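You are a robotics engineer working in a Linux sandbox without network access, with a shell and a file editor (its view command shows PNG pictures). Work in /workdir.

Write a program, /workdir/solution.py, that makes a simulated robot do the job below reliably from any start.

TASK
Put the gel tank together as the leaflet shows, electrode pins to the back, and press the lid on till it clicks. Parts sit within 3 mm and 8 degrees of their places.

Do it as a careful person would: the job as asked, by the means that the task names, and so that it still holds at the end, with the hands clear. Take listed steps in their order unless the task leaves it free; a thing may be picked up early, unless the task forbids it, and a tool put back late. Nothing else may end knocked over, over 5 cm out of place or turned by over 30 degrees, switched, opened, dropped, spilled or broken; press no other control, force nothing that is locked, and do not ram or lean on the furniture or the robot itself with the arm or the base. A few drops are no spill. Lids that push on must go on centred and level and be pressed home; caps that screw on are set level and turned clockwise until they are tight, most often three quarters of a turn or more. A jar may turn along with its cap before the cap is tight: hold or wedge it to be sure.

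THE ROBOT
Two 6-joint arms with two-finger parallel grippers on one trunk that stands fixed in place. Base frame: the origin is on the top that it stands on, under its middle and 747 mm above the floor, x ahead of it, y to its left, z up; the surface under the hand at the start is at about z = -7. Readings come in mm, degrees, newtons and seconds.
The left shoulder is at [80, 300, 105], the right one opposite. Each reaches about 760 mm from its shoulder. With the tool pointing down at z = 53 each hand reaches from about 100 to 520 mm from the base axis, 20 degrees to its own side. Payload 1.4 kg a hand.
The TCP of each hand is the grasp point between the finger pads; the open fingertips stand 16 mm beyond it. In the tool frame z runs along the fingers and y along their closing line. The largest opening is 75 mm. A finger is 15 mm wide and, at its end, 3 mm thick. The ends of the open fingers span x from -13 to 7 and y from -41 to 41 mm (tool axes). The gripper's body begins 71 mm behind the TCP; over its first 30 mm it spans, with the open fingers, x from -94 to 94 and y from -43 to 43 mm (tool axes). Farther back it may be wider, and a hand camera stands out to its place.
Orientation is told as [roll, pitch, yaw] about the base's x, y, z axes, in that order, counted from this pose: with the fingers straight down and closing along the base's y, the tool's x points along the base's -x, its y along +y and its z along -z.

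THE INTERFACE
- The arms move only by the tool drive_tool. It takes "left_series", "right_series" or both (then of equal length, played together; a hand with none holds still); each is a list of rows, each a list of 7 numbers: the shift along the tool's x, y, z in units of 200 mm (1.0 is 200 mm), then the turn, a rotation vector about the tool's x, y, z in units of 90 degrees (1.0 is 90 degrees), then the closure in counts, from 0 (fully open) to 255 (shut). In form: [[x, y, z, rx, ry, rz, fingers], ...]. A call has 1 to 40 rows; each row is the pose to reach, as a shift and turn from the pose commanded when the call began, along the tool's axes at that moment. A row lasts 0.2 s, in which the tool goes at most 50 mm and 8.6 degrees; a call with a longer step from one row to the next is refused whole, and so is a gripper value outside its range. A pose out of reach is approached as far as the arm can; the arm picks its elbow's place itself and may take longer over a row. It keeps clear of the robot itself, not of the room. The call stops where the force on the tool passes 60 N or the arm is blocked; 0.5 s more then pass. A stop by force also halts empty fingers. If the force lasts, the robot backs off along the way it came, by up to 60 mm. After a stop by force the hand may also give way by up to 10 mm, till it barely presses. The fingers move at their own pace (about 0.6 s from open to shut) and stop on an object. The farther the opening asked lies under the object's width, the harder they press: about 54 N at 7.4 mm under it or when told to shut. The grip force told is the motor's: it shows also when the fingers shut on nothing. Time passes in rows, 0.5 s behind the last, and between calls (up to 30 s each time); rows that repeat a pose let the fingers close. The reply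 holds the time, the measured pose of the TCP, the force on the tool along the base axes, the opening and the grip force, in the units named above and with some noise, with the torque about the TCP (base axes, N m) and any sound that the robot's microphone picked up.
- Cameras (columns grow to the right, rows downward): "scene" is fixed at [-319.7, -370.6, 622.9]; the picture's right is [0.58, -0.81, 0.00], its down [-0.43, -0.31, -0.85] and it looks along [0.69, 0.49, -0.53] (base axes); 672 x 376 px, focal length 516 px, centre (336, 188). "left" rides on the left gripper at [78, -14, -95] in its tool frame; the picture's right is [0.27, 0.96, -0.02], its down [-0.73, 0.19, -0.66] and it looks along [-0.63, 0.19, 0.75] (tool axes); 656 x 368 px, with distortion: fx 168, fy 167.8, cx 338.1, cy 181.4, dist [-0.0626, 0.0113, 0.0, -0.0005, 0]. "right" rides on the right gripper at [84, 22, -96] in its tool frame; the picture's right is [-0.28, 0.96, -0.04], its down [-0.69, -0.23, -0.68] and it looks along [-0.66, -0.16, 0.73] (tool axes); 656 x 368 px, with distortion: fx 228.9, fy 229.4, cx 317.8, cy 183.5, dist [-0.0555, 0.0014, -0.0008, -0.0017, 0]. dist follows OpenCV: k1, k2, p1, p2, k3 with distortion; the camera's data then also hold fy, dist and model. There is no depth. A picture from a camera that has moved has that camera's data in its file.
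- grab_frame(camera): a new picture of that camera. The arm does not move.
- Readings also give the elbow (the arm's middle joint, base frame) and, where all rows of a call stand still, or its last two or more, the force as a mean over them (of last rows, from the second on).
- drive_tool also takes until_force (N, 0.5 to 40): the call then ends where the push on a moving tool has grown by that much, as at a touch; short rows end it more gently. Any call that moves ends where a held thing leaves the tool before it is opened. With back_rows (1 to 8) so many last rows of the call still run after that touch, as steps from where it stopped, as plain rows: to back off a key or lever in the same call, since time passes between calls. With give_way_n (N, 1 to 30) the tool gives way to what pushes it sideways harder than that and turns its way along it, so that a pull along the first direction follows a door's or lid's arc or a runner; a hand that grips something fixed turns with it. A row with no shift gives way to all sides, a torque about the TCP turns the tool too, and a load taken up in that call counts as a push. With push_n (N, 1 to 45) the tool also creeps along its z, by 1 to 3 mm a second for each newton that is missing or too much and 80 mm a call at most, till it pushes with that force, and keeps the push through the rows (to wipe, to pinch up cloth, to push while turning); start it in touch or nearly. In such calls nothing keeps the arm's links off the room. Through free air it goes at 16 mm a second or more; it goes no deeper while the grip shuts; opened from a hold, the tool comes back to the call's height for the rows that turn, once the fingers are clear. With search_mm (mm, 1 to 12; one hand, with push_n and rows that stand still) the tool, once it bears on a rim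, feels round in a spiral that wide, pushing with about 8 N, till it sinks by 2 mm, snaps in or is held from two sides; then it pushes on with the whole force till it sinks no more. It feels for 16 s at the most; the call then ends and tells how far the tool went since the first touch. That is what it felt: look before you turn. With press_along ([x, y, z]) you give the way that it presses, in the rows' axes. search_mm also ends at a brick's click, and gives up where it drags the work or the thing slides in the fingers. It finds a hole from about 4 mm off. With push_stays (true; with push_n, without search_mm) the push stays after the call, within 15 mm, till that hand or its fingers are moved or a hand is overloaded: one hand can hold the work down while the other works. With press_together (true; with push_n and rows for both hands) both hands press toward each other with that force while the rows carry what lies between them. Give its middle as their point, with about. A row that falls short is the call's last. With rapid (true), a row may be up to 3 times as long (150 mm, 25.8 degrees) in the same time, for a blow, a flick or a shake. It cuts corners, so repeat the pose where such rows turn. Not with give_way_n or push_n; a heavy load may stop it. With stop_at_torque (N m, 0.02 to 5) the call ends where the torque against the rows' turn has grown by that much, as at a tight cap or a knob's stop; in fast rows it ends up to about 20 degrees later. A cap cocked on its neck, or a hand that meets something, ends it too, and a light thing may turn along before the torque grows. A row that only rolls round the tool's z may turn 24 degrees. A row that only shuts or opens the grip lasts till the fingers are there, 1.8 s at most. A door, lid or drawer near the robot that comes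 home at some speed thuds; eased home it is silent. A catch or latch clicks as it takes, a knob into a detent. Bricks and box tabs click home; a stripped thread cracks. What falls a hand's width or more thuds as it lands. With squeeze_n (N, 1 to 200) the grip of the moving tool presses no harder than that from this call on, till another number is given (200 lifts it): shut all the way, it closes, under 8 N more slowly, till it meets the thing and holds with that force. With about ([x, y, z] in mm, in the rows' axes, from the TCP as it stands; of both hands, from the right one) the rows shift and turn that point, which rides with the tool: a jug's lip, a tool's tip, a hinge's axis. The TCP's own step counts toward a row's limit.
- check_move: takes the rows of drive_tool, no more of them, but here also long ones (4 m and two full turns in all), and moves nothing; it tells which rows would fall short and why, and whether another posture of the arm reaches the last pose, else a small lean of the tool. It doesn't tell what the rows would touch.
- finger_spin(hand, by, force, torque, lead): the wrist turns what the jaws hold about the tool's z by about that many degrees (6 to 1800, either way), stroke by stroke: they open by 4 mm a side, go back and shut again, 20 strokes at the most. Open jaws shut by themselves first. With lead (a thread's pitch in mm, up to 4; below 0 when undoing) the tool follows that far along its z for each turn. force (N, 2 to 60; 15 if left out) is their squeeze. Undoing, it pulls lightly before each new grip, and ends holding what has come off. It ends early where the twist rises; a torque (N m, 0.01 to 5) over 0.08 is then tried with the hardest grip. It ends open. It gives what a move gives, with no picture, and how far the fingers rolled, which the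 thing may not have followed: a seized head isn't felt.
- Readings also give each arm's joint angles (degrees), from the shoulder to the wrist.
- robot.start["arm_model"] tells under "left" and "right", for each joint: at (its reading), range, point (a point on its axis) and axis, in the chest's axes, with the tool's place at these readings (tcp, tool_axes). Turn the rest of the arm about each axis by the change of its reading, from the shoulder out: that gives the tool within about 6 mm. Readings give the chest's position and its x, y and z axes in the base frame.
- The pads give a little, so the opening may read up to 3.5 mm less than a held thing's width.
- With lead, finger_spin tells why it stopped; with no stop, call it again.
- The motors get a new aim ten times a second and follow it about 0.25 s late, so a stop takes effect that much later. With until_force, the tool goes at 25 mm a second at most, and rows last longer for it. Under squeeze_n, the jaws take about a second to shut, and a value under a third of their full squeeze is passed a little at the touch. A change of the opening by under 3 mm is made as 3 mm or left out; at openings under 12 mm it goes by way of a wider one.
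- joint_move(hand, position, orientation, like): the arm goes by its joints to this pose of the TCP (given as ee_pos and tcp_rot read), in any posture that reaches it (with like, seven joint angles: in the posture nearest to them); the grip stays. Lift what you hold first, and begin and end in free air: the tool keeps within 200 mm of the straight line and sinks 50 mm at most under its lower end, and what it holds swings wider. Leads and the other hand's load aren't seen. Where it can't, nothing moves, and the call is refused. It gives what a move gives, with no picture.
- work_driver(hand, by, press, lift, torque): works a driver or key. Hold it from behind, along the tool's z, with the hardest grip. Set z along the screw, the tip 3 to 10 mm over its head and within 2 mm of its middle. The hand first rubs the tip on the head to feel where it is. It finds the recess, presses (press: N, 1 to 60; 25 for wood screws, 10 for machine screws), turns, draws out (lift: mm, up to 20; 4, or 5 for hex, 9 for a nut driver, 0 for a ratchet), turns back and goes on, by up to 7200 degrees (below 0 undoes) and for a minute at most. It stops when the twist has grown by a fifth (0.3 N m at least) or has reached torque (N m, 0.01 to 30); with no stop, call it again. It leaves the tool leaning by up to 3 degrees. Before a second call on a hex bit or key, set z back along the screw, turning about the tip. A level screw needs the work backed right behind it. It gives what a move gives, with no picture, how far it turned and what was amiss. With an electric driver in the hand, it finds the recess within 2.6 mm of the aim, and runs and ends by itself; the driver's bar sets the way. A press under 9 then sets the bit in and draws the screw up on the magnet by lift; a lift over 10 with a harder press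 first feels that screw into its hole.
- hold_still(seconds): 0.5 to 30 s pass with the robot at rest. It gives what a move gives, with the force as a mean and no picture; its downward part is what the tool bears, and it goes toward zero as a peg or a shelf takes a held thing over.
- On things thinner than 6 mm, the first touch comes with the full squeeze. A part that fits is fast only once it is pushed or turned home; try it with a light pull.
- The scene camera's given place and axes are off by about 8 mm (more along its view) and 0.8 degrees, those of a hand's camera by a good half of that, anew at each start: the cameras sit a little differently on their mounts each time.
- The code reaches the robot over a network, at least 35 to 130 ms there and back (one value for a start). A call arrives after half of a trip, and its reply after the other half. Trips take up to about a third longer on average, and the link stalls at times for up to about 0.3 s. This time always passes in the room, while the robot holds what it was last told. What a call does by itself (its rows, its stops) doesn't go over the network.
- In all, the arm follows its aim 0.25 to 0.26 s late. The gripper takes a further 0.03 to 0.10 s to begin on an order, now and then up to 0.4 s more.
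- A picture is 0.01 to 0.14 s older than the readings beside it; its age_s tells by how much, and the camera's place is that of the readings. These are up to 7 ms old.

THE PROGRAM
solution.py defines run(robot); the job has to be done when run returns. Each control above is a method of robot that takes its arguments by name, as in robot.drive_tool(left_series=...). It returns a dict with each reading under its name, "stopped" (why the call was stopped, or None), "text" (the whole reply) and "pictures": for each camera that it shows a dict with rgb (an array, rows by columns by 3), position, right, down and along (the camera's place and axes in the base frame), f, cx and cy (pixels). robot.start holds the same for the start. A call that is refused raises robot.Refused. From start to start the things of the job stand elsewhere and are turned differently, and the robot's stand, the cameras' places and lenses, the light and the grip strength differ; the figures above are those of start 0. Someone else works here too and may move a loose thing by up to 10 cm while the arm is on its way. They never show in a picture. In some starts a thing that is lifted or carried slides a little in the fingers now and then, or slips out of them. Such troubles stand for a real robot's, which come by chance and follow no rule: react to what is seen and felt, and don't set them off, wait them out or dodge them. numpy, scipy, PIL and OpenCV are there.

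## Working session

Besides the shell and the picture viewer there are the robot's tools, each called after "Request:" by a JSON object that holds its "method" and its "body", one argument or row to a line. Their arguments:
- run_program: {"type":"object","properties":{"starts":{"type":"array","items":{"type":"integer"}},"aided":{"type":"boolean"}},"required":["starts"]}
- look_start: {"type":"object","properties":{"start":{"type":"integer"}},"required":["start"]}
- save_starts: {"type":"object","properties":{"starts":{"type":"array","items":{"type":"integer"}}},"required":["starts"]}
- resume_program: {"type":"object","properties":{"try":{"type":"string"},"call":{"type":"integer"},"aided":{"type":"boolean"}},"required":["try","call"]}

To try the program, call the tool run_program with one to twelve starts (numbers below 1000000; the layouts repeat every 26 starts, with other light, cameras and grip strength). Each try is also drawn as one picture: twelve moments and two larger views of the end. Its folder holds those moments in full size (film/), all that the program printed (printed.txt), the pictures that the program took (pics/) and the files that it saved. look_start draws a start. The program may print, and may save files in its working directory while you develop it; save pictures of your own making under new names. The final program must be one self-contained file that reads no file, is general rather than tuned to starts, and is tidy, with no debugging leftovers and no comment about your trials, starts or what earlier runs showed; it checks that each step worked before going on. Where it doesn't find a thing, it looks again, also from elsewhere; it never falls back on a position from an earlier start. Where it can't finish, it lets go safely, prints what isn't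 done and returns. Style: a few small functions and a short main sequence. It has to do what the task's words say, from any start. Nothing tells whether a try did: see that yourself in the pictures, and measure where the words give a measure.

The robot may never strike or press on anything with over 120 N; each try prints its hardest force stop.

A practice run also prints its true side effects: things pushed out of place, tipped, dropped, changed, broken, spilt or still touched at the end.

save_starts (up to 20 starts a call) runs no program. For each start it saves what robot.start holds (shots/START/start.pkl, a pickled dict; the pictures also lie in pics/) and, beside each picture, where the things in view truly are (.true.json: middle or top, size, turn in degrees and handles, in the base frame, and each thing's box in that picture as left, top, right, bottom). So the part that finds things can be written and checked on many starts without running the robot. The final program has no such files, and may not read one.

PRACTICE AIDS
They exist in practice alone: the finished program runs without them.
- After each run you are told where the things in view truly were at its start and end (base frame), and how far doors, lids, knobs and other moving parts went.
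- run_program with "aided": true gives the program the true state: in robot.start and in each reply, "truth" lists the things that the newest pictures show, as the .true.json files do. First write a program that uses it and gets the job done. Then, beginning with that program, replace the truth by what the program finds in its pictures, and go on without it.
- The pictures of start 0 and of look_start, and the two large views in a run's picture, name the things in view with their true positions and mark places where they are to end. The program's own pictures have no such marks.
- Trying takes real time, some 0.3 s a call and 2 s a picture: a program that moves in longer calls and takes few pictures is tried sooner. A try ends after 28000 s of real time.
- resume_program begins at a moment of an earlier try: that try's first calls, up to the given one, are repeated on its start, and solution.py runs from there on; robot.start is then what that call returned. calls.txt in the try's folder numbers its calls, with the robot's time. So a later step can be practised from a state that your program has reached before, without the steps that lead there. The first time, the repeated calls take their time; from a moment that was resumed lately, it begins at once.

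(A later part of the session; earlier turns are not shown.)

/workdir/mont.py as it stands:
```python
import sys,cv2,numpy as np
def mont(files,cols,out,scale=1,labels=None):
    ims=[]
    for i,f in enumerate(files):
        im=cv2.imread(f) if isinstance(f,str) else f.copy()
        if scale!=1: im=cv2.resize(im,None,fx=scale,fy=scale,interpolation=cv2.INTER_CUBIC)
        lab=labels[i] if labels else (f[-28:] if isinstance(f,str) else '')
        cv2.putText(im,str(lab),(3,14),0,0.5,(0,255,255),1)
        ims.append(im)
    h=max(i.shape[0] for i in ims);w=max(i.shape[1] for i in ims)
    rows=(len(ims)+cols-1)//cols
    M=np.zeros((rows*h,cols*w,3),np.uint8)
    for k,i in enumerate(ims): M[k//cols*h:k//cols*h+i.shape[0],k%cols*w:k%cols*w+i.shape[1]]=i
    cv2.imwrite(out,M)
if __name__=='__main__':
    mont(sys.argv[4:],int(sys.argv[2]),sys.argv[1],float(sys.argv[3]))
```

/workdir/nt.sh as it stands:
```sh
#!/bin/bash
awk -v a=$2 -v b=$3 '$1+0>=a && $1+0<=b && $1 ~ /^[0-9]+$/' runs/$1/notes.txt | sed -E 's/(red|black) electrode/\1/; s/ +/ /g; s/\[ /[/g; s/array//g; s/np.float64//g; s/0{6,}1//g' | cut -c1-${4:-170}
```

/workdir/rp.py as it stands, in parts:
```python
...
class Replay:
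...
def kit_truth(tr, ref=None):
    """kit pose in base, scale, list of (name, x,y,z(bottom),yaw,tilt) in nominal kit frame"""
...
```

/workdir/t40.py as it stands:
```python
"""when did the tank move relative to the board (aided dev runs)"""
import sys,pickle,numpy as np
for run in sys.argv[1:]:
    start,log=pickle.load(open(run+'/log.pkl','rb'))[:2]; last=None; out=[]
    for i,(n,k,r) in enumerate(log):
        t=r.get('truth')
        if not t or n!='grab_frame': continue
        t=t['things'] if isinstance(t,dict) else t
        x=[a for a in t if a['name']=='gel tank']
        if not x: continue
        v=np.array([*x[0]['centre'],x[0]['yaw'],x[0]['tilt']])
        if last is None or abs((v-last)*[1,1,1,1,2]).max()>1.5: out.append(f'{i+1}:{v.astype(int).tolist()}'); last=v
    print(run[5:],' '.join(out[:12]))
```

View /workdir/v/o.png

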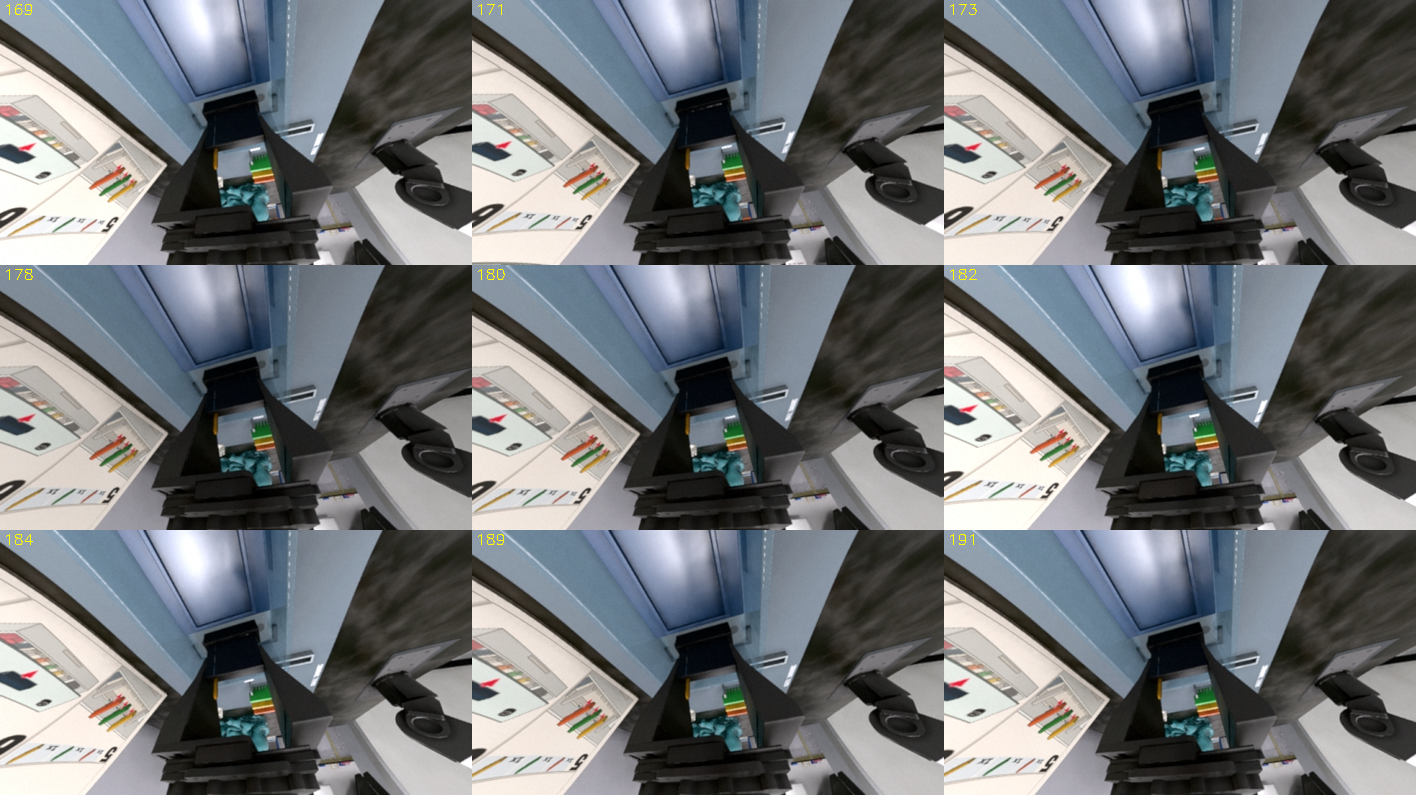

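```bash
cd /workdir; ./nt.sh 037_start190 100 145 140 | grep -E "plan|down|stuck" | tail -12; python3 - <<'E'
from rp import *
R=Replay('037_start190')
ref=R.log[3][2]['truth']['things'] if isinstance(R.log[3][2]['truth'],dict) else R.log[3][2]['truth']
for i in range(120,176):
    n,k,r=R.log[i]
    if n=='grab_frame' or i in(164,175):
        try: print(i+1,[np.round(x[1:],1).tolist() for x in kit_truth(r['truth'],ref)[2] if 'black' in x[0]][0],end='; ')
        except Exception as e: pass
E
echo; python3 - <<'E'
import glob,re,collections
C=collections.defaultdict(list); N=collections.Counter()
for f in sorted(glob.glob('/workdir/runs/0*/notes.txt')):
    if f.split('/')[3][:3] not in ('016','019','024','027','037'): continue
    cur=[];p=None
    for l in open(f):
        w=l.split()
        if len(w)<2: continue
        if w[1]=='down': p='electrode' if w[4] in('red','black') else w[4]
        if w[1]=='stuck': cur.append(int(w[2]))
        if w[1]=='placed' or (w[1]=='TROUBLE' and cur):
            N[p]+=1
            if cur: C[p].append(cur)
            cur=[]
for p in C: print(p,N[p],str(sorted(C[p],key=len)).replace(' ',''))
E
```

```text
101 plan [('right', 56, 10, ([-92.0, 0.0]))] black sc 0 at [191.7 85.1 -0.9 1.7 -0.7 179.3] op 74.9 F [-2.3 -1.4 -1.9]
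128 down 19 creep black sc 0.65 at [-0.8 0.3 17.9 0.2 0.0 -0.0] op 52.6 F [3.0 2.8 0.2] hand [-0.4 -0.5 -0.0 0.2 -0.7 0.7]
129 down 11 creep black sc 0.65 at [-0.7 0.4 8.0 0.0 0.0 -0.0] op 52.6 F [0.5 1.7 -0.5] hand [-0.4 -0.5 -0.0 0.2 -0.7 0.7]
130 down 3 creep black sc 0.65 at [-0.8 0.3 6.5 0.2 0.2 -0.1] op 52.6 F [-1.8 -0.9 0.9] hand [-0.4 -0.5 -0.0 0.2 -0.7 0.7]
131 down -3 creep black sc 0.65 at [-0.8 0.9 5.5 0.5 0.6 -0.0] op 52.6 F [0.5 0.8 3.8] hand [-0.4 -0.5 -0.0 0.2 -0.7 0.7]
132 down -3 steady black sc 0.65 at [-1.5 0.9 5.4 0.4 0.7 -0.2] op 52.6 F [2.1 1.2 2.0] hand [-0.4 -0.5 -0.0 0.2 -0.7 0.7]
132 stuck 5 (0, 0)
141 down 2 creep black sc 0.68 at [-0.4 0.8 7.1 -0.0 0.1 -0.2] op 52.6 F [-1.1 0.2 -0.7] hand [-0.4 -0.5 -0.2 0.3 -0.9 0.8]
142 down -3 creep black sc 0.68 at [-0.7 1.0 6.5 0.2 0.5 -0.1] op 52.6 F [5.4 5.3 4.6] hand [-0.4 -0.5 -0.2 0.3 -0.9 0.8]
143 down -3 steady black sc 0.68 at [-1.0 0.2 5.6 0.2 0.6 -0.4] op 52.6 F [-0.3 -0.5 1.5] hand [-0.4 -0.5 -0.2 0.3 -0.9 0.8]
143 stuck 6 (0, 0)
121 [-90.5, -2.7, 35.1, 1.0, 1.0]; 123 [-91.8, -0.7, 36.2, 0.0, 1.0]; 125 [-90.6, -1.6, 34.1, 1.0, 1.0]; 127 [-90.6, -1.6, 36.2, 1.0, 1.0]; 134 [-91.8, -0.7, 15.2, 0.0, 0.0]; 136 [-92.8, -0.8, 21.5, 1.0, 1.0]; 138 [-92.8, -0.8, 20.4, 1.0, 1.0]; 140 [-92.8, -0.8, 17.3, 1.0, 0.0]; 145 [-92.9, 0.2, 18.4, 1.0, 1.0]; 147 [-92.9, 0.2, 20.4, 1.0, 1.0]; 149 [-92.9, 0.2, 21.5, 1.0, 0.0]; 151 [-92.9, 0.2, 20.4, 1.0, 1.0]; 156 [-91.9, 0.3, 15.2, 0.0, 0.0]; 158 [-92.8, -0.8, 22.5, 1.0, 1.0]; 160 [-92.8, -0.8, 21.5, 1.0, 1.0]; 162 [-92.8, -0.8, 19.4, 1.0, 1.0]; 165 [-91.8, -0.7, 15.2, 1.0, 1.0]; 167 [-91.8, -0.7, 17.3, 1.0, 1.0]; 169 [-92.8, -0.8, 20.4, 2.0, 1.0]; 171 [-91.8, -0.7, 23.6, 2.0, 0.0]; 173 [-91.8, -0.7, 20.4, 1.0, 0.0]; 176 [-91.8, -0.7, 16.3, 1.0, 1.0]; 
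tray 36 [[4],[4],[4],[4],[4,4,4,4],[2,2,4,4],[4,4,4,4,4],[3,4,4,3,4]]
comb 97 [[12],[10]]
electrode 109 [[5,6,6,6,6,5,7]]
lid 48 [[18,18],[18,18],[19,18],[18,18],[19,18],[18,18,18,17,18,17],[19,19,18,18,18,18],[18,18,18,18,18,17],[19,18,18,18,18,17],[18,18,18,17,17,17],[19,18,18,18,18,18],[18,18,18,18,17,17],[18,18,18,18,18,18],[19,18,17,18,17,17]]
```

```bash
cd /workdir && cat src/7_act.py
```

```text
# ---------------------------------------------------------------- handling

LID_SEAT = pose(z=TANK_TOP - 5.5)
TAPS = [(0, 0), (0, 0), (0, 2), (0, -2), (1.5, 0), (-1.5, 0), (0, 4), (0, -4),
        (2, 2.5), (-2, -2.5), (2, -2.5), (-2, 2.5)]


def sight(bench, arm, part):
    """Look at a part and make sure that it is where it should be."""
    bench.look(arm, part)
    note(f'sight', part)
    if part.score is not None and part.score < (FITS if part.arm else FITS + 0.07):
        raise Trouble(f"the {part.name} is not where it was")


def reach(bench, part, arm, grasp):
    """Bring the open jaws down round a part, under the camera's eye."""
    def tool(height):
        grip = levelled(part.pose()) @ grasp.pose
        grip[:3, 3] = (part.pose() @ grasp.pose)[:3, 3]
        return arm.eased(pose(*height * unit([0, 0, 1] - grip[2, 1] * grip[:3, 1])) @ grip)

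    arm.take_over()
    arm.travel(arm.rise(tool(34))[-1])
    sight(bench, arm, part)
    arm.set_jaws(jaw_opening(bench, part, tool(0), grasp.width) or grasp.width + 7)
    arm.lower(tool(34))
    arm.hover(tool(32))
    sight(bench, arm, part)
    arm.creep(tool(26))
    arm.creep(tool(0), 6)
    note(f'pregrip {untwist(inv(tool(0)) @ arm.tool())}')
    sight(bench, arm, part)
    if norm((arm.tool() - tool(0))[:3, 3]) > 8:
        raise Trouble(f"the jaws did not get round the {part.name}")


def pick(bench, part, arm, grasp):
    """Grip a part and lift it clear."""
    reach(bench, part, arm, grasp)
    arm.set_jaws(0)
    if not arm.grips(grasp.width):
        raise Trouble(f"the jaws missed the {part.name}")
    part.hold(arm, grasp)
    sight(bench, arm, part)
    arm.move([pose(z=part.depth) @ arm.tool()], 7)
    arm.move(arm.rise(arm.aim()))
    sight(bench, arm, part)


def line_up(bench, part, goal):
    """Bring a held part to a pose in free air nearby, under the camera's eye."""
    for _ in range(4):
        part.arm.hover(goal @ inv(part.in_hand()))
        sight(bench, part.arm, part)
        if norm(untwist(inv(goal) @ part.pose()) * [1, 1, 0.3, 0.5, 0.5, 0.5]) < 0.8:
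            return


def let_down(part, goal, start):
    """Ease a held part down from a height. Return the height at which it sticks; 0 once home."""
    for height in np.arange(start - 8, -10, -8).clip(-3):
        for attempt in part.arm.creep, part.arm.steady:
            attempt(pose(z=height) @ goal @ inv(part.in_hand()))
            note(f'down {height:.0f} {attempt.__name__}', part, goal)
            above = (part.pose() - goal)[2, 3]
            if above < max(height, 0) + min(0.6 * part.depth, 5.3):
                break
        else:
            return min(above, part.depth)
    return 0


def shuffle_in(comb, goal):
    """Work a comb to and fro lengthwise till its spine has dropped between the two walls."""
    for shift in (3, -3, 5, -5, 0):
        if (comb.pose() - goal)[2, 3] > 1.5:
            comb.arm.creep(pose(y=shift, z=-2) @ goal @ inv(comb.in_hand()))
            note(f'shuffle {shift}', comb, goal)


def place(bench, part, goal):
    """Carry a part to its goal and let it down; where it sticks, lift it and try a little aside."""
    arm, height = part.arm, part.depth
    arm.travel(arm.rise(goal @ inv(part.in_hand()))[-1])
    sight(bench, arm, part)
    arm.lower(pose(z=height + 8) @ goal @ inv(part.in_hand()))
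    sight(bench, arm, part)
    for aside in TAPS:
        line_up(bench, part, pose(*aside, height + 5) @ goal)
        height = let_down(part, pose(*aside) @ goal, height + 5)
        if not height:
            return
        note(f'stuck {height:.0f} {aside}')
    raise Trouble(f"the {part.name} did not go in")


def release(bench, part, goal):
    """Let go of a part, little by little so that it isn't flicked over, and back off."""
    arm = part.arm
    wide = jaw_opening(bench, part, arm.tool(), part.width) or part.width + 7
    for opening in np.unique(np.linspace(min(part.width + 7, wide), wide, 3)):
        arm.set_jaws(opening)
    part.lay(pose(z=(goal - part.pose())[2, 3]) @ levelled(part.pose()))
    arm.move([arm.eased(pose(z=height) @ arm.tool()) for height in (15, 30)], 8)
    arm.move(arm.rise(arm.aim()))
    arm.set_jaws(WIDEST)
    if part.racks:
        bench.belief.loosen(bench.tray.span, [0.5, 0.5, 0, 0, 0, 0.5])
        bench.look(arm, bench.tray)
    sight(bench, arm, part)


def inspect(bench, part):
    """See from several sides how a part has come to rest."""
    views = photograph(bench, part.pose()[:2, 3], (-60, 0, 60))
    where, fit = confirm(bench, part, views, part.pose(), SETTLING)
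    note(f'inspect {fit:.2f} {untwist(inv(part.pose()) @ where)}')
    if fit > 0.45:
        part.lay(where)


def set_aside(bench, part):
    """Put a held part down wherever there is room for it, and forget its place."""
    arm, grip = part.arm, Grasp(inv(part.in_hand()), part.width, 0)
    lifts = np.repeat([0, 8, 20], len(rests(part)))
    spots = pose(z=lifts) @ np.tile(rests(part), (3, 1, 1))
    costs = strain(arm, part, spots, [grip])[:, 0] + lifts
    for spot in spots[np.argsort(costs)[:np.isfinite(costs).sum()]]:
        if is_free(bench, part, spot) and jaw_opening(bench, part, spot @ grip.pose, grip.width):
            arm.travel(pose(z=part.depth + 8) @ spot @ grip.pose)
            arm.hover(pose(z=part.depth + 5) @ spot @ grip.pose)
            let_down(part, spot, part.depth + 5)
            break
    arm.set_jaws(min(arm.opening + 10, WIDEST))
    part.lay(part.pose())


def back_off(bench):
    """Raise both hands, and open the empty ones."""
    for arm in bench.arms:
        if arm.held and not arm.grips(arm.held.width):
            arm.held.lay(arm.held.pose())
        if not arm.held:
            arm.set_jaws(min(arm.opening + 4, WIDEST))
        arm.drive(arm.rise(arm.tool()), 15)
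        if not arm.held:
            arm.set_jaws(WIDEST)


def recover(bench, part, let_go):
    """Get clear after a mishap, and find the part again unless it stays in the hand."""
    back_off(bench)
    if part.arm and let_go:
        with contextlib.suppress(Trouble):
            set_aside(bench, part)
        back_off(bench)
    if not part.arm:
        last = part.pose()[:2, 3]
        part.lay(None)
        locate(bench, [part], [last], FALLEN)
        note('refound', part)


def is_seated(part, seat):
    """Whether a part lies in its seat, with no end of it aside or standing proud."""
    points = part.shape.points
    misses = moved(part.pose(), points) - moved(seat @ pose(rz=part.turns), points)
    return not part.arm and any(norm(miss.mean(0)) < 3 and (abs(miss) < (5, 5, 2.8)).all()
                                for miss in misses)


def fit(bench, part, seat):
    """Bring a part to its seat, regripping where need be, and try again after mishaps."""
    part.homes, mishaps = [*part.homes, seat], 0
    for _ in range(14):
        if is_seated(part, seat) or (part is bench.lid and bench.clicked and not part.arm):
            return
        try:
            if not part.arm:
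                legs = plan(bench, part, seat)
                note('plan ' + str([(l.arm.name, round(l.grasp.width), round(tilt(l.grasp.pose)), l.goal[:2, 3]) for l in legs]), part)
                part.tried, mishaps = legs[0].grasp, 0
                pick(bench, part, legs[0].arm, legs[0].grasp)
            goal = plan(bench, part, seat)[0].goal
            place(bench, part, goal)
            if part.shape is COMB and tilt(goal) < 1:
                shuffle_in(part, goal)
            release(bench, part, goal)
            inspect(bench, part)
            note('placed', part, goal)
        except Trouble as trouble:
            note(f'TROUBLE {trouble}', part)
            print(f"Trying again: {trouble}.")
            mishaps += 1
            part.shun()
            recover(bench, part, let_go=mishaps > 1)
    if not is_seated(part, seat):
        raise Trouble(f"the {part.name} is not in its place")


def press_lid(bench):
    """Bear on the lid with the fingertips, to both sides of its handle, till it clicks."""
    arm, grasp, _ = plan(bench, bench.lid, LID_SEAT)[0]
    reach(bench, bench.lid, arm, grasp)
    arm.set_jaws(grasp.width + 9)
    start = arm.aim()
    for depth in range(6, 180, 6):
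        reply = arm.drive([pose(z=-depth) @ start] * 3)
        note(f'press {depth} {reply.get("heard")} {untwist(inv(start) @ arm.tool())}', bench.lid, LID_SEAT)
        if bench.clicked or reply["stopped"] or reply[arm.name + "_wrist_force"][2] > 52:
            break
    arm.drive([start, pose(z=25) @ start], 8)
    arm.move(arm.rise(arm.aim()))
    sight(bench, arm, bench.lid)


def close_lid(bench):
    for _ in range(4):
        if not bench.clicked:
            try:
                press_lid(bench)
            except Trouble as trouble:
                print(f"Trying again: {trouble}.")
                recover(bench, bench.lid, let_go=False)
                fit(bench, bench.lid, LID_SEAT)
    if not bench.clicked:
        raise Trouble("the lid did not click")


def steps(bench):
    """Each part with its seat, in the leaflet's order."""
    def notch(x, height):
        tray = levelled(bench.tray.pose())
        return tray @ pose(x * np.sign(tray[0, 0]), 0, PLATFORM + height - tray[2, 3])

    for electrode, side in zip(bench.electrodes[::-1], BOTH[::-1]):
        yield electrode, pose(side * SLOT_X, 0, FLOOR)
    yield bench.tray, pose(z=PLATFORM)
    for gate, x in zip(bench.gates, GATE_NOTCHES):
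        yield gate, notch(x, GATE_HANGS)
    for comb, x in zip(bench.combs[::-1], COMB_NOTCHES[::-1]):
        yield comb, notch(x, COMB_HANGS)
    bench.clicked = False
    yield bench.lid, LID_SEAT


def withdraw(bench):
    """Set aside what is still held and take both hands away."""
    for arm in bench.arms:
        if arm.held:
            set_aside(bench, arm.held)
        arm.park()


def run(robot):
    bench = Bench(robot)
    undone = [part.name for part in bench.parts] + ["pressing the lid on"]
    try:
        survey(bench)
        for part, seat in steps(bench):
            fit(bench, part, seat)
            undone.remove(part.name)
        close_lid(bench)
        print("The tank is together and the lid has clicked.")
    except (Trouble, robot.Refused) as trouble:
        print(f"Stopped: {trouble}. Not done: {', '.join(undone)}.")
    with contextlib.suppress(Trouble, robot.Refused):
        withdraw(bench)
```

```bash
cd /workdir && cat src/3_arm.py src/4_bench.py && cat build.sh ed.py
```

```text
# ---------------------------------------------------------------- arms

SHOULDER, UPPER_ARM, FOREARM, WRIST, TCP = (20, 0, 105), 264, 252.2, 74, (44, 0, 166)
JOINT_LOW, JOINT_HIGH = np.array([[-110, -40, 22, -70, -80, -114], [110, 110, 150, 99.5, 80, 114]])
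JOINT_USUAL = np.array([0, 25, 65, 90, 0, 0])
PLAY = np.array([0.8, 0.8, 0.6, 0.15, 0.15, 0.15])
FRICTION = np.array([0.18, 0.3, 0.3, 0.25, 0.25, 0.25])
SAFE_HEIGHT = PIN_TOP + 14


def forward(joints):
    """The tool's pose over the arm's foot."""
    swing, shoulder, elbow, pitch, side, roll = np.moveaxis(joints, -1, 0)
    return (pose(rz=swing) @ pose(*SHOULDER, ry=shoulder) @ pose(z=UPPER_ARM, ry=elbow)
            @ pose(z=FOREARM, ry=pitch) @ pose(z=WRIST, rx=side) @ pose(rz=roll) @ pose(*TCP))


def backward(tools):
    """The joints for tool poses over the arm's foot; the elbow is straight where out of reach."""
    x, y, z = np.moveaxis(tools[..., :3, 3] - tools[..., :3, :3] @ TCP, -1, 0)
    swing = np.arctan2(y, x)
    turn = pose(rz=-np.degrees(swing)) @ tools
    down = np.arctan2(turn[..., 0, 2], turn[..., 2, 2]) % (2 * np.pi)
    out = np.hypot(x, y) - SHOULDER[0] - WRIST * np.sin(down)
    up = z - SHOULDER[2] - WRIST * np.cos(down)
    stretch = (out ** 2 + up ** 2 - UPPER_ARM ** 2 - FOREARM ** 2) / (2 * UPPER_ARM * FOREARM)
    elbow = np.arccos(np.clip(stretch, -1, 1))
    shoulder = np.arctan2(out, up) - np.arctan2(FOREARM * np.sin(elbow),
                                                UPPER_ARM + FOREARM * np.cos(elbow))
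    side = -np.arcsin(np.clip(turn[..., 1, 2], -1, 1))
    roll = np.arctan2(turn[..., 1, 0], turn[..., 1, 1])
    return np.degrees(np.stack([swing, shoulder, elbow, down - shoulder - elbow, side, roll], -1))


def between(start, end, step):
    """Poses from start to end that are at most a step, or 8 degrees, apart."""
    change = untwist(inv(start) @ end)
    count = int(max(norm(change[:3]) / step, norm(change[3:]) / 8)) + 1
    return list(start @ twist(np.outer(np.arange(1, count + 1) / count, change)))


class Arm:
    """One arm with its camera. Its readings are corrected by the errors learnt from pictures."""

    def __init__(self, bench, name, side):
        self.bench, self.robot, self.belief = bench, bench.robot, bench.belief
        self.name, self.side, self.held, self.sag = name, side, None, 0
        self.foot = pose(*self.robot.start["arm_model"][name]["point"][0][:2])
        self.stand = self.belief.add([3, 3, 3, 0.8, 0.8, 0.1])
        self.offsets = self.belief.add([1.5, 2, 2, 2.5, 2, 2.5])
        self.gains = self.belief.add([0.003, 0.01, 0.01, 0.01, 0.01, 0.003])
        self.bracket = self.belief.add([3, 3, 5, 0.3, 0.3, 0.4])
        self.play = self.belief.add(PLAY)
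        self.read(self.robot.start)
        self.command, self.closure = self.foot @ forward(self.joints), 0
        picture = self.robot.start["pictures"][name]
        axes = np.array([picture[axis] for axis in ("right", "down", "along")]).T
        camera = pose(*picture["position"], *Rotation.from_matrix(axes).as_rotvec(degrees=True))
        self.mount = inv(self.command) @ camera

    def read(self, reply):
        roll, pitch, yaw = reply[self.name + "_tcp_rot"]
        tool = pose(*reply[self.name + "_ee_pos"], rz=yaw) @ pose(ry=pitch) @ pose(rx=roll)
        self.joints = backward(inv(self.foot) @ tool @ pose(ry=180))
        self.opening = reply[self.name + "_opening"]

    def tool(self, state=None, joints=None, then=np.eye(4)):
        """Where the tool, or a frame that rides on it, truly is."""
        state = self.belief.mean if state is None else state
        joints = self.joints if joints is None else joints
        joints = joints + state[..., self.offsets] + state[..., self.gains] * (joints - JOINT_USUAL)
        tool = (inv(self.bench.kit_pose(state)) @ self.foot @ twist(state[..., self.stand])
                @ forward(joints) @ twist(state[..., self.play]) @ then)
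        tool[..., :3, 3] /= self.bench.size(state)[..., None]
        return tool

    def base(self):
        return (inv(self.bench.kit_pose(self.belief.mean)) @ self.foot)[:2, 3] / self.bench.size()

    def lens(self, state):
        return self.mount @ twist(state[..., self.bracket])

    def camera(self, state):
        return self.tool(state, then=self.lens(state))

    def aim(self):
        """Where the last command should have brought the tool."""
        return self.tool(joints=backward(inv(self.foot) @ self.command) - self.sag)

    def solve(self, tools):
        """The joint readings that put the tool at these poses."""
        state, tools = self.belief.mean, np.array(tools)
        tools[..., :3, 3] *= self.bench.size()
        joints = backward(inv(self.foot @ twist(state[self.stand])) @ self.bench.kit_pose(state)
                          @ tools @ inv(twist(state[self.play])))
        return JOINT_USUAL + (joints - state[self.offsets] - JOINT_USUAL) / (1 + state[self.gains])

    def slack(self, tools, among=slice(None)):
        """How many degrees the tightest joint has left at these poses."""
        joints = self.solve(tools)
        return np.minimum(joints - JOINT_LOW, JOINT_HIGH - joints)[..., among].min(-1)

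    def send(self, commands, step=45):
        """Drive through poses given as the robot reads them; stop where the robot stops."""
        rows = [row for start, end in zip([self.command, *commands], commands)
                for row in between(start, end, step)]
        for first in range(0, len(rows), 40):
            chunk = np.array(rows[first:first + 40])
            series = untwist(inv(self.command) @ chunk) / [200, 200, 200, 90, 90, 90]
            before = forward(self.joints)
            reply = self.robot.drive_tool(
                **{self.name + "_series": [row + [self.closure] for row in series.tolist()]})
            for arm in self.bench.arms:
                arm.read(reply)
            self.bench.clicked |= any(word in str(reply.get("heard")) for word in ("snap", "click"))
            keep = np.exp(-(apart(before, forward(self.joints)) + 8) / 80)
            self.belief.loosen(self.play, PLAY * np.sqrt(1 - keep ** 2), keep)
            self.command, reached = chunk[-1], self.foot @ forward(self.joints)
            short = "out of reach" in reply["text"] and apart(self.command, reached) > 4
            if reply["stopped"] or short:
                self.command = reached
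                return dict(reply, stopped=reply["stopped"] or "out of reach")
        return reply

    def drive(self, tools, step=45):
        joints = np.clip(self.solve(tools) + self.sag, JOINT_LOW - 2.5, JOINT_HIGH + 2.5)
        return self.send(self.foot @ forward(joints), step)

    def move(self, tools, step=45):
        """Drive through free air."""
        stopped = self.drive(tools, step)["stopped"]
        if stopped:
            raise Trouble(f"the {self.name} arm was stopped: {stopped}")

    def set_jaws(self, opening):
        self.closure = float(np.clip(255 * (1 - opening / WIDEST), 0, 255))
        self.send([self.command] * 4)

    def grips(self, width):
        return -3.5 < self.opening - width * self.bench.size() < 4

    def eased(self, tool):
        """The pose, leaning away from the arm's foot as little as brings it within reach."""
        swing = self.solve(tool)[0] - untwist(self.bench.kit_pose(self.belief.mean))[5]
        hinge = pose(*tool[:3, 3], rz=swing)
        leans = np.arange(50)
        leaning = hinge @ pose(ry=-leans) @ inv(hinge) @ tool
        return leaning[np.argmax(np.minimum(self.slack(leaning, slice(1, 4)), 0) - leans / 20)]

    def rise(self, tool):
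        """The way from a pose straight up till hand and load are clear of everything."""
        skin = hand_shape(WIDEST).skin
        if self.held:
            skin = np.vstack([skin, moved(self.held.in_hand(), self.held.shape.skin)])
        path = [self.eased(tool)]
        while len(path) < 20:
            lacking = SAFE_HEIGHT - moved(path[-1], skin)[:, 2].min()
            if lacking < 1:
                break
            tool = pose(z=min(lacking, 20)) @ tool
            path.append(self.eased(tool))
        return path

    def travel(self, goal):
        """Go up, across and down to a pose."""
        up, down = self.rise(self.aim()), self.rise(goal)[::-1]
        first, last = self.solve([up[-1], down[0]])
        count = int(norm((last - first) * [1.6, 1, 1, 0.5, 1, 1]) / 7) + 2
        across = [self.rise(tool)[-1] for tool in self.tool(joints=np.linspace(first, last, count))]
        self.move(up[1:] + across[1:-1] + down + down[-1:])

    def lower(self, goal, step=20):
        """Go down to a pose from above it."""
        path = [tool for tool in self.rise(goal)[:0:-1] if tool[2, 3] < self.aim()[2, 3]]
        self.move(path + [self.eased(goal)] * 2, step)

    def creep(self, goal, step=3):
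        """Go slowly to a pose nearby, each joint led by as much as its friction holds it back."""
        first, last = self.solve([self.aim(), goal])
        lead = FRICTION * np.clip((last - first) / 0.6, -1, 1)
        self.move(self.tool(joints=np.array([first + lead, last + lead, last + lead, last])), step)

    def steady(self, goal):
        """Ease to a pose nearby with a fading tremble, which frees the joints of their friction."""
        joints = np.linspace(*self.solve([self.aim(), goal]), 6)[np.minimum(range(1, 14), 5)]
        tremble = np.linspace(4, 0, 13) * np.resize(BOTH, 13)
        self.move(self.tool(joints=joints + np.outer(tremble, FRICTION * [1, 1, -1, 1, 1, 1])))

    def hover(self, goal):
        """Come to rest at a pose in free air, and learn how far the joints sag there."""
        self.steady(goal)
        self.sag = np.clip(self.sag + 0.75 * (self.solve(goal) - self.joints), -1.5, 1.5)

    def park(self):
        home = self.tool(joints=np.array([self.side * 30, -28, 98, 94, 0, 0]))
        if apart(self.tool(), home) > 20:
            self.travel(home)

    def take_over(self):
        for arm in self.bench.arms:
            if arm is not self:
                arm.park()


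# ---------------------------------------------------------------- parts

Grasp = namedtuple("Grasp", "pose width cost")
FITS = 0.33
LYING = np.array([1.2, 1.2, 0.5, 0.7, 0.7, 1.5])
GRIPPED = np.array([0.8, 0.5, 0.8, 0.6, 1.5, 0.6])
SLIDING = np.array([0.6, 0.1, 1.5, 0.1, 1.2, 0.1])
SETTLING = np.array([1.5, 1.5, 2, 2.5, 2.5, 2])
KNOCKED = np.array([3, 3, 3, 5, 5, 5])
SLIPPED = np.array([3, 0.3, 3, 0.7, 5, 0.7])
BOARD = np.array([1, 1, 0, 0, 0, 0.3])


def grasps(height, turn, width, cost, shifts=(0,), sides=(0,)):
    """Grips from above that close along the part's y axis, turned by the given angle."""
    return [Grasp(pose(rz=turn + flip) @ pointing(shift, side, height, 0, lean), width,
                  cost + abs(shift) / 15)
            for flip, shift, side in itertools.product((0, 180), shifts, sides)
            for lean in range(-20, 46, 5)]


def tip_grasps(*size):
    """Grips from all sides for a fallen plate: the fingertips stay within its outline."""
    frames = [*pose(z=size[2] - 11, rz=(0, 90)), pose(z=size[2] / 2, rx=90)]
    tools = [frame @ pose(ry=lean) @ pose(rz=flip)
             for frame in frames for lean in range(0, 360, 9) for flip in (0, 180)]
    for tool, spare in itertools.product(tools, (1, 2.5)):
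        across, closing, along = abs(tool[:3, :3].T)
        depth = min((np.divide(size, 2) - spare - 7 * across) / (along + 1e-6))
        if depth > -7 and tool[2, 2] < 0.6:
            yield Grasp(tool @ pose(z=min(depth, 8 - 3 * spare) - FINGERTIP), closing @ size,
                        8 + 2 * spare)


def in_racks(height):
    return [pose(*notch, height) for notch in RACK_NOTCHES]


IN_HOLDERS = [pose(*spot, rz=turn) for spot in HOLDERS for turn in (0, 180)]
ELECTRODE_GRASPS = [*grasps(46, 0, 56, 0.5), *grasps(46, 90, 11, 0, (0, -14)),
                    *tip_grasps(11, 56, 56)]
TRAY_GRASPS = [*grasps(26, 0, 56, 0, (-39, -13, 0, 13, 39)),
               *grasps(26, 0, 4, 3, (-13, 13), (-26, 26))]
GATE_GRASPS = [*grasps(27, 0, 64, 1.5), *grasps(27, 90, 6, 0, range(-20, 21, 10)),
               *grasps(37, 90, 6, 4, range(-20, 11, 10)), *tip_grasps(6, 64, 33.7)]
COMB_GRASPS = [*grasps(26, 0, 64, 1.5), *grasps(26, 90, 6, 0, (0, -10)), *tip_grasps(6, 64, 32.5)]
LID_GRASPS = [*grasps(33, 0, 14.5, 0.5), *grasps(33, 90, 55, 0)]


class Part:
    """A loose part: its model, the ways to grip it, and where it lies or how it is held. It sinks
    into its seat by the depth; homes are its likely poses; a keyed part fits one way round only."""

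    def __init__(self, belief, name, shape, grips, depth, homes=(), keyed=False):
        self.belief, self.name, self.shape, self.grasps = belief, name, shape, grips
        self.depth, self.turns = depth, (0,) if keyed else (0, 180)
        self.homes, self.racks = list(homes), homes if shape in (GATE, COMB) else []
        self.span = self.belief.add(LYING)
        self.anchor = self.arm = self.width = self.tried = None
        self.score = 0

    def lay(self, where, spread=LYING):
        if self.arm:
            self.arm.held, self.arm.sag = None, 0
        self.anchor, self.arm = where, None
        self.belief.loosen(self.span, spread, keep=0)

    def hold(self, arm, grasp):
        """The pads square the part to themselves and centre it."""
        held = inv(arm.tool()) @ self.pose()
        axis = held[:3, abs(held[1, :3]).argmax()]
        held = pose(0, 0, 0, *np.degrees(np.cross(axis * np.sign(axis[1]), [0, 1, 0]))) @ held
        held[1, 3] -= (held @ grasp.pose)[1, 3]
        self.anchor, self.arm, self.width, arm.held = held, arm, grasp.width, self
        self.belief.loosen(self.span, GRIPPED, keep=0)

    def shun(self):
        """Make the grip that was tried last, and those like it, less welcome."""
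        if self.tried:
            self.grasps = [Grasp(tool, width, cost + 4 * (apart(tool, self.tried.pose) < 20))
                           for tool, width, cost in self.grasps]

    def leeway(self):
        """How far a mishap may have moved the part; pinched by its faces, it can only slide."""
        return SLIPPED if self.arm and self.width < 20 else KNOCKED

    def in_hand(self):
        return twist(self.belief.mean[self.span]) @ self.anchor

    def pose(self, state=None):
        state = self.belief.mean if state is None else state
        change = twist(state[..., self.span])
        if self.arm:
            return self.arm.tool(state) @ change @ self.anchor
        about = pose(*self.anchor[:3, 3])
        return about @ change @ inv(about) @ self.anchor


class Bench:
    """The robot, the kit and its parts, as far as they are known."""

    def __init__(self, robot):
        self.robot, self.belief = robot, Belief()
        self.kit = self.belief.add([40, 120, 7, 0.01, 0.01, 7])
        self.scale = self.belief.add([0.03])
        self.arms = [Arm(self, "left", 1), Arm(self, "right", -1)]
        self.electrodes = [Part(self.belief, colour + " electrode", electrode_shape(colour),
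                                ELECTRODE_GRASPS, 22, IN_HOLDERS, keyed=True)
                           for colour in ("black", "red")]
        self.tray = Part(self.belief, "tray", TRAY, TRAY_GRASPS, 4)
        self.gates = [Part(self.belief, "gate", GATE, GATE_GRASPS, 22, in_racks(GATE_HANGS))
                      for _ in GATE_NOTCHES]
        self.combs = [Part(self.belief, "comb", COMB, COMB_GRASPS, 21, in_racks(COMB_HANGS))
                      for _ in COMB_NOTCHES]
        self.lid = Part(self.belief, "lid", LID, LID_GRASPS, 22, keyed=True)
        self.parts = [*self.electrodes, self.tray, *self.gates, *self.combs, self.lid]
        self.clicked = False

    def kit_pose(self, state):
        """The kit's frame in the robot's: somewhere in front of it, and facing it."""
        return pose(x=350, z=3) @ twist(state[..., self.kit]) @ pose(rz=-90)

    def size(self, state=None):
        return 0.97 + (self.belief.mean if state is None else state)[..., self.scale.start]

    def hand(self, tool):
        """The pose that brings a hand shape, which is in true millimetres, into the kit's frame."""
        return tool @ np.diag([1 / self.size()] * 3 + [1])

    def things(self, but=None):
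        """Shape and pose of the kit and of each part that has been found."""
        return [(KIT, np.eye(4))] + [(part.shape, part.pose()) for part in self.parts
                                     if part is not but and part.anchor is not None]

    def room(self, shape, where, but=None):
        """The least distance from a shape to anything on the bench."""
        return min(gap(*thing, shape, where) for thing in self.things(but))

    def blockers(self, camera, but):
        """What may hide a part, or the kit, from a camera: shape, pose in its frame and margin."""
        things = [(shape, where, -0.5) for shape, where in self.things(but) if shape is not but]
        hands = [(hand_shape(round(arm.opening)), self.hand(arm.tool()), 1.2) for arm in self.arms]
        return [(shape, inv(camera) @ where, margin) for shape, where, margin in hands + things]

    def track(self, view, arm, part=None):
        """Match a part, or the kit, in a picture and learn from it. Tell how well it fits."""
        shape, span, drift = KIT, self.kit, BOARD
        if part:
            shape, span, drift = part.shape, part.span, SLIDING if part.arm else LYING

        def predict(state):
            return inv(arm.camera(state)) @ (part.pose(state) if part else np.eye(4))

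        self.belief.loosen(span, 0.1 * drift)
        index = visible(view, shape, predict(self.belief.mean),
                        self.blockers(arm.camera(self.belief.mean), part or KIT))
        if len(index) < 15:
            return None
        found = match(view, shape, index, *self.belief.expect(predict))
        for spread in [4 * drift, part.leeway()] if part and found.score < 0.45 else [4 * drift]:
            doubt = copy.deepcopy(self.belief)
            doubt.loosen(span, spread)
            shifted = match(view, shape, index, *doubt.expect(predict))
            if shifted.score > max(1.4 * found.score, 0.5):
                note(f'shifted {spread[-1]} {found.score:.2f} {shifted.score:.2f}', part)
                self.belief.cov, found = doubt.cov, shifted
        if found.score > FITS:
            self.belief.fuse(predict, found)
        return found.score

    def snap(self, arm):
        return View(self.robot.grab_frame(camera=arm.name)["pictures"][arm.name])

    def look(self, arm, *parts):
        """Take a picture; locate the camera on the kit, then the given parts."""
        view = self.snap(arm)
        self.track(view, arm)
        for part in parts:
            part.score = self.track(view, arm, part)
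        view.pose = arm.camera(self.belief.mean)
        view.cover(hand_shape(round(arm.opening)), inv(arm.lens(self.belief.mean)))
        return view


#!/bin/bash
cd /workdir
cat src/*.py > core.py
if [ "$1" = dev ]; then shift; cat core.py "$@" dev.py > solution.py; else
  grep -vE '^\s*(note\(|print\(len\(REC)' core.py > solution.py; fi
python3 -c "import solution; solution.run" && wc -l solution.py
def sub(f,a,b,c=1):
    import glob
    f=glob.glob(f'/workdir/src/{f}_*.py')[0] if isinstance(f,int) else f
    s=open(f).read(); assert a in s,(f,a); open(f,'w').write(s.replace(a,b,c))
def cut(f,a,b,new):
    import glob
    f=glob.glob(f'/workdir/src/{f}_*.py')[0] if isinstance(f,int) else f
    s=open(f).read(); i=s.index(a); j=s.index(b,i+1) if b else len(s); open(f,'w').write(s[:i]+new+s[j:])
```

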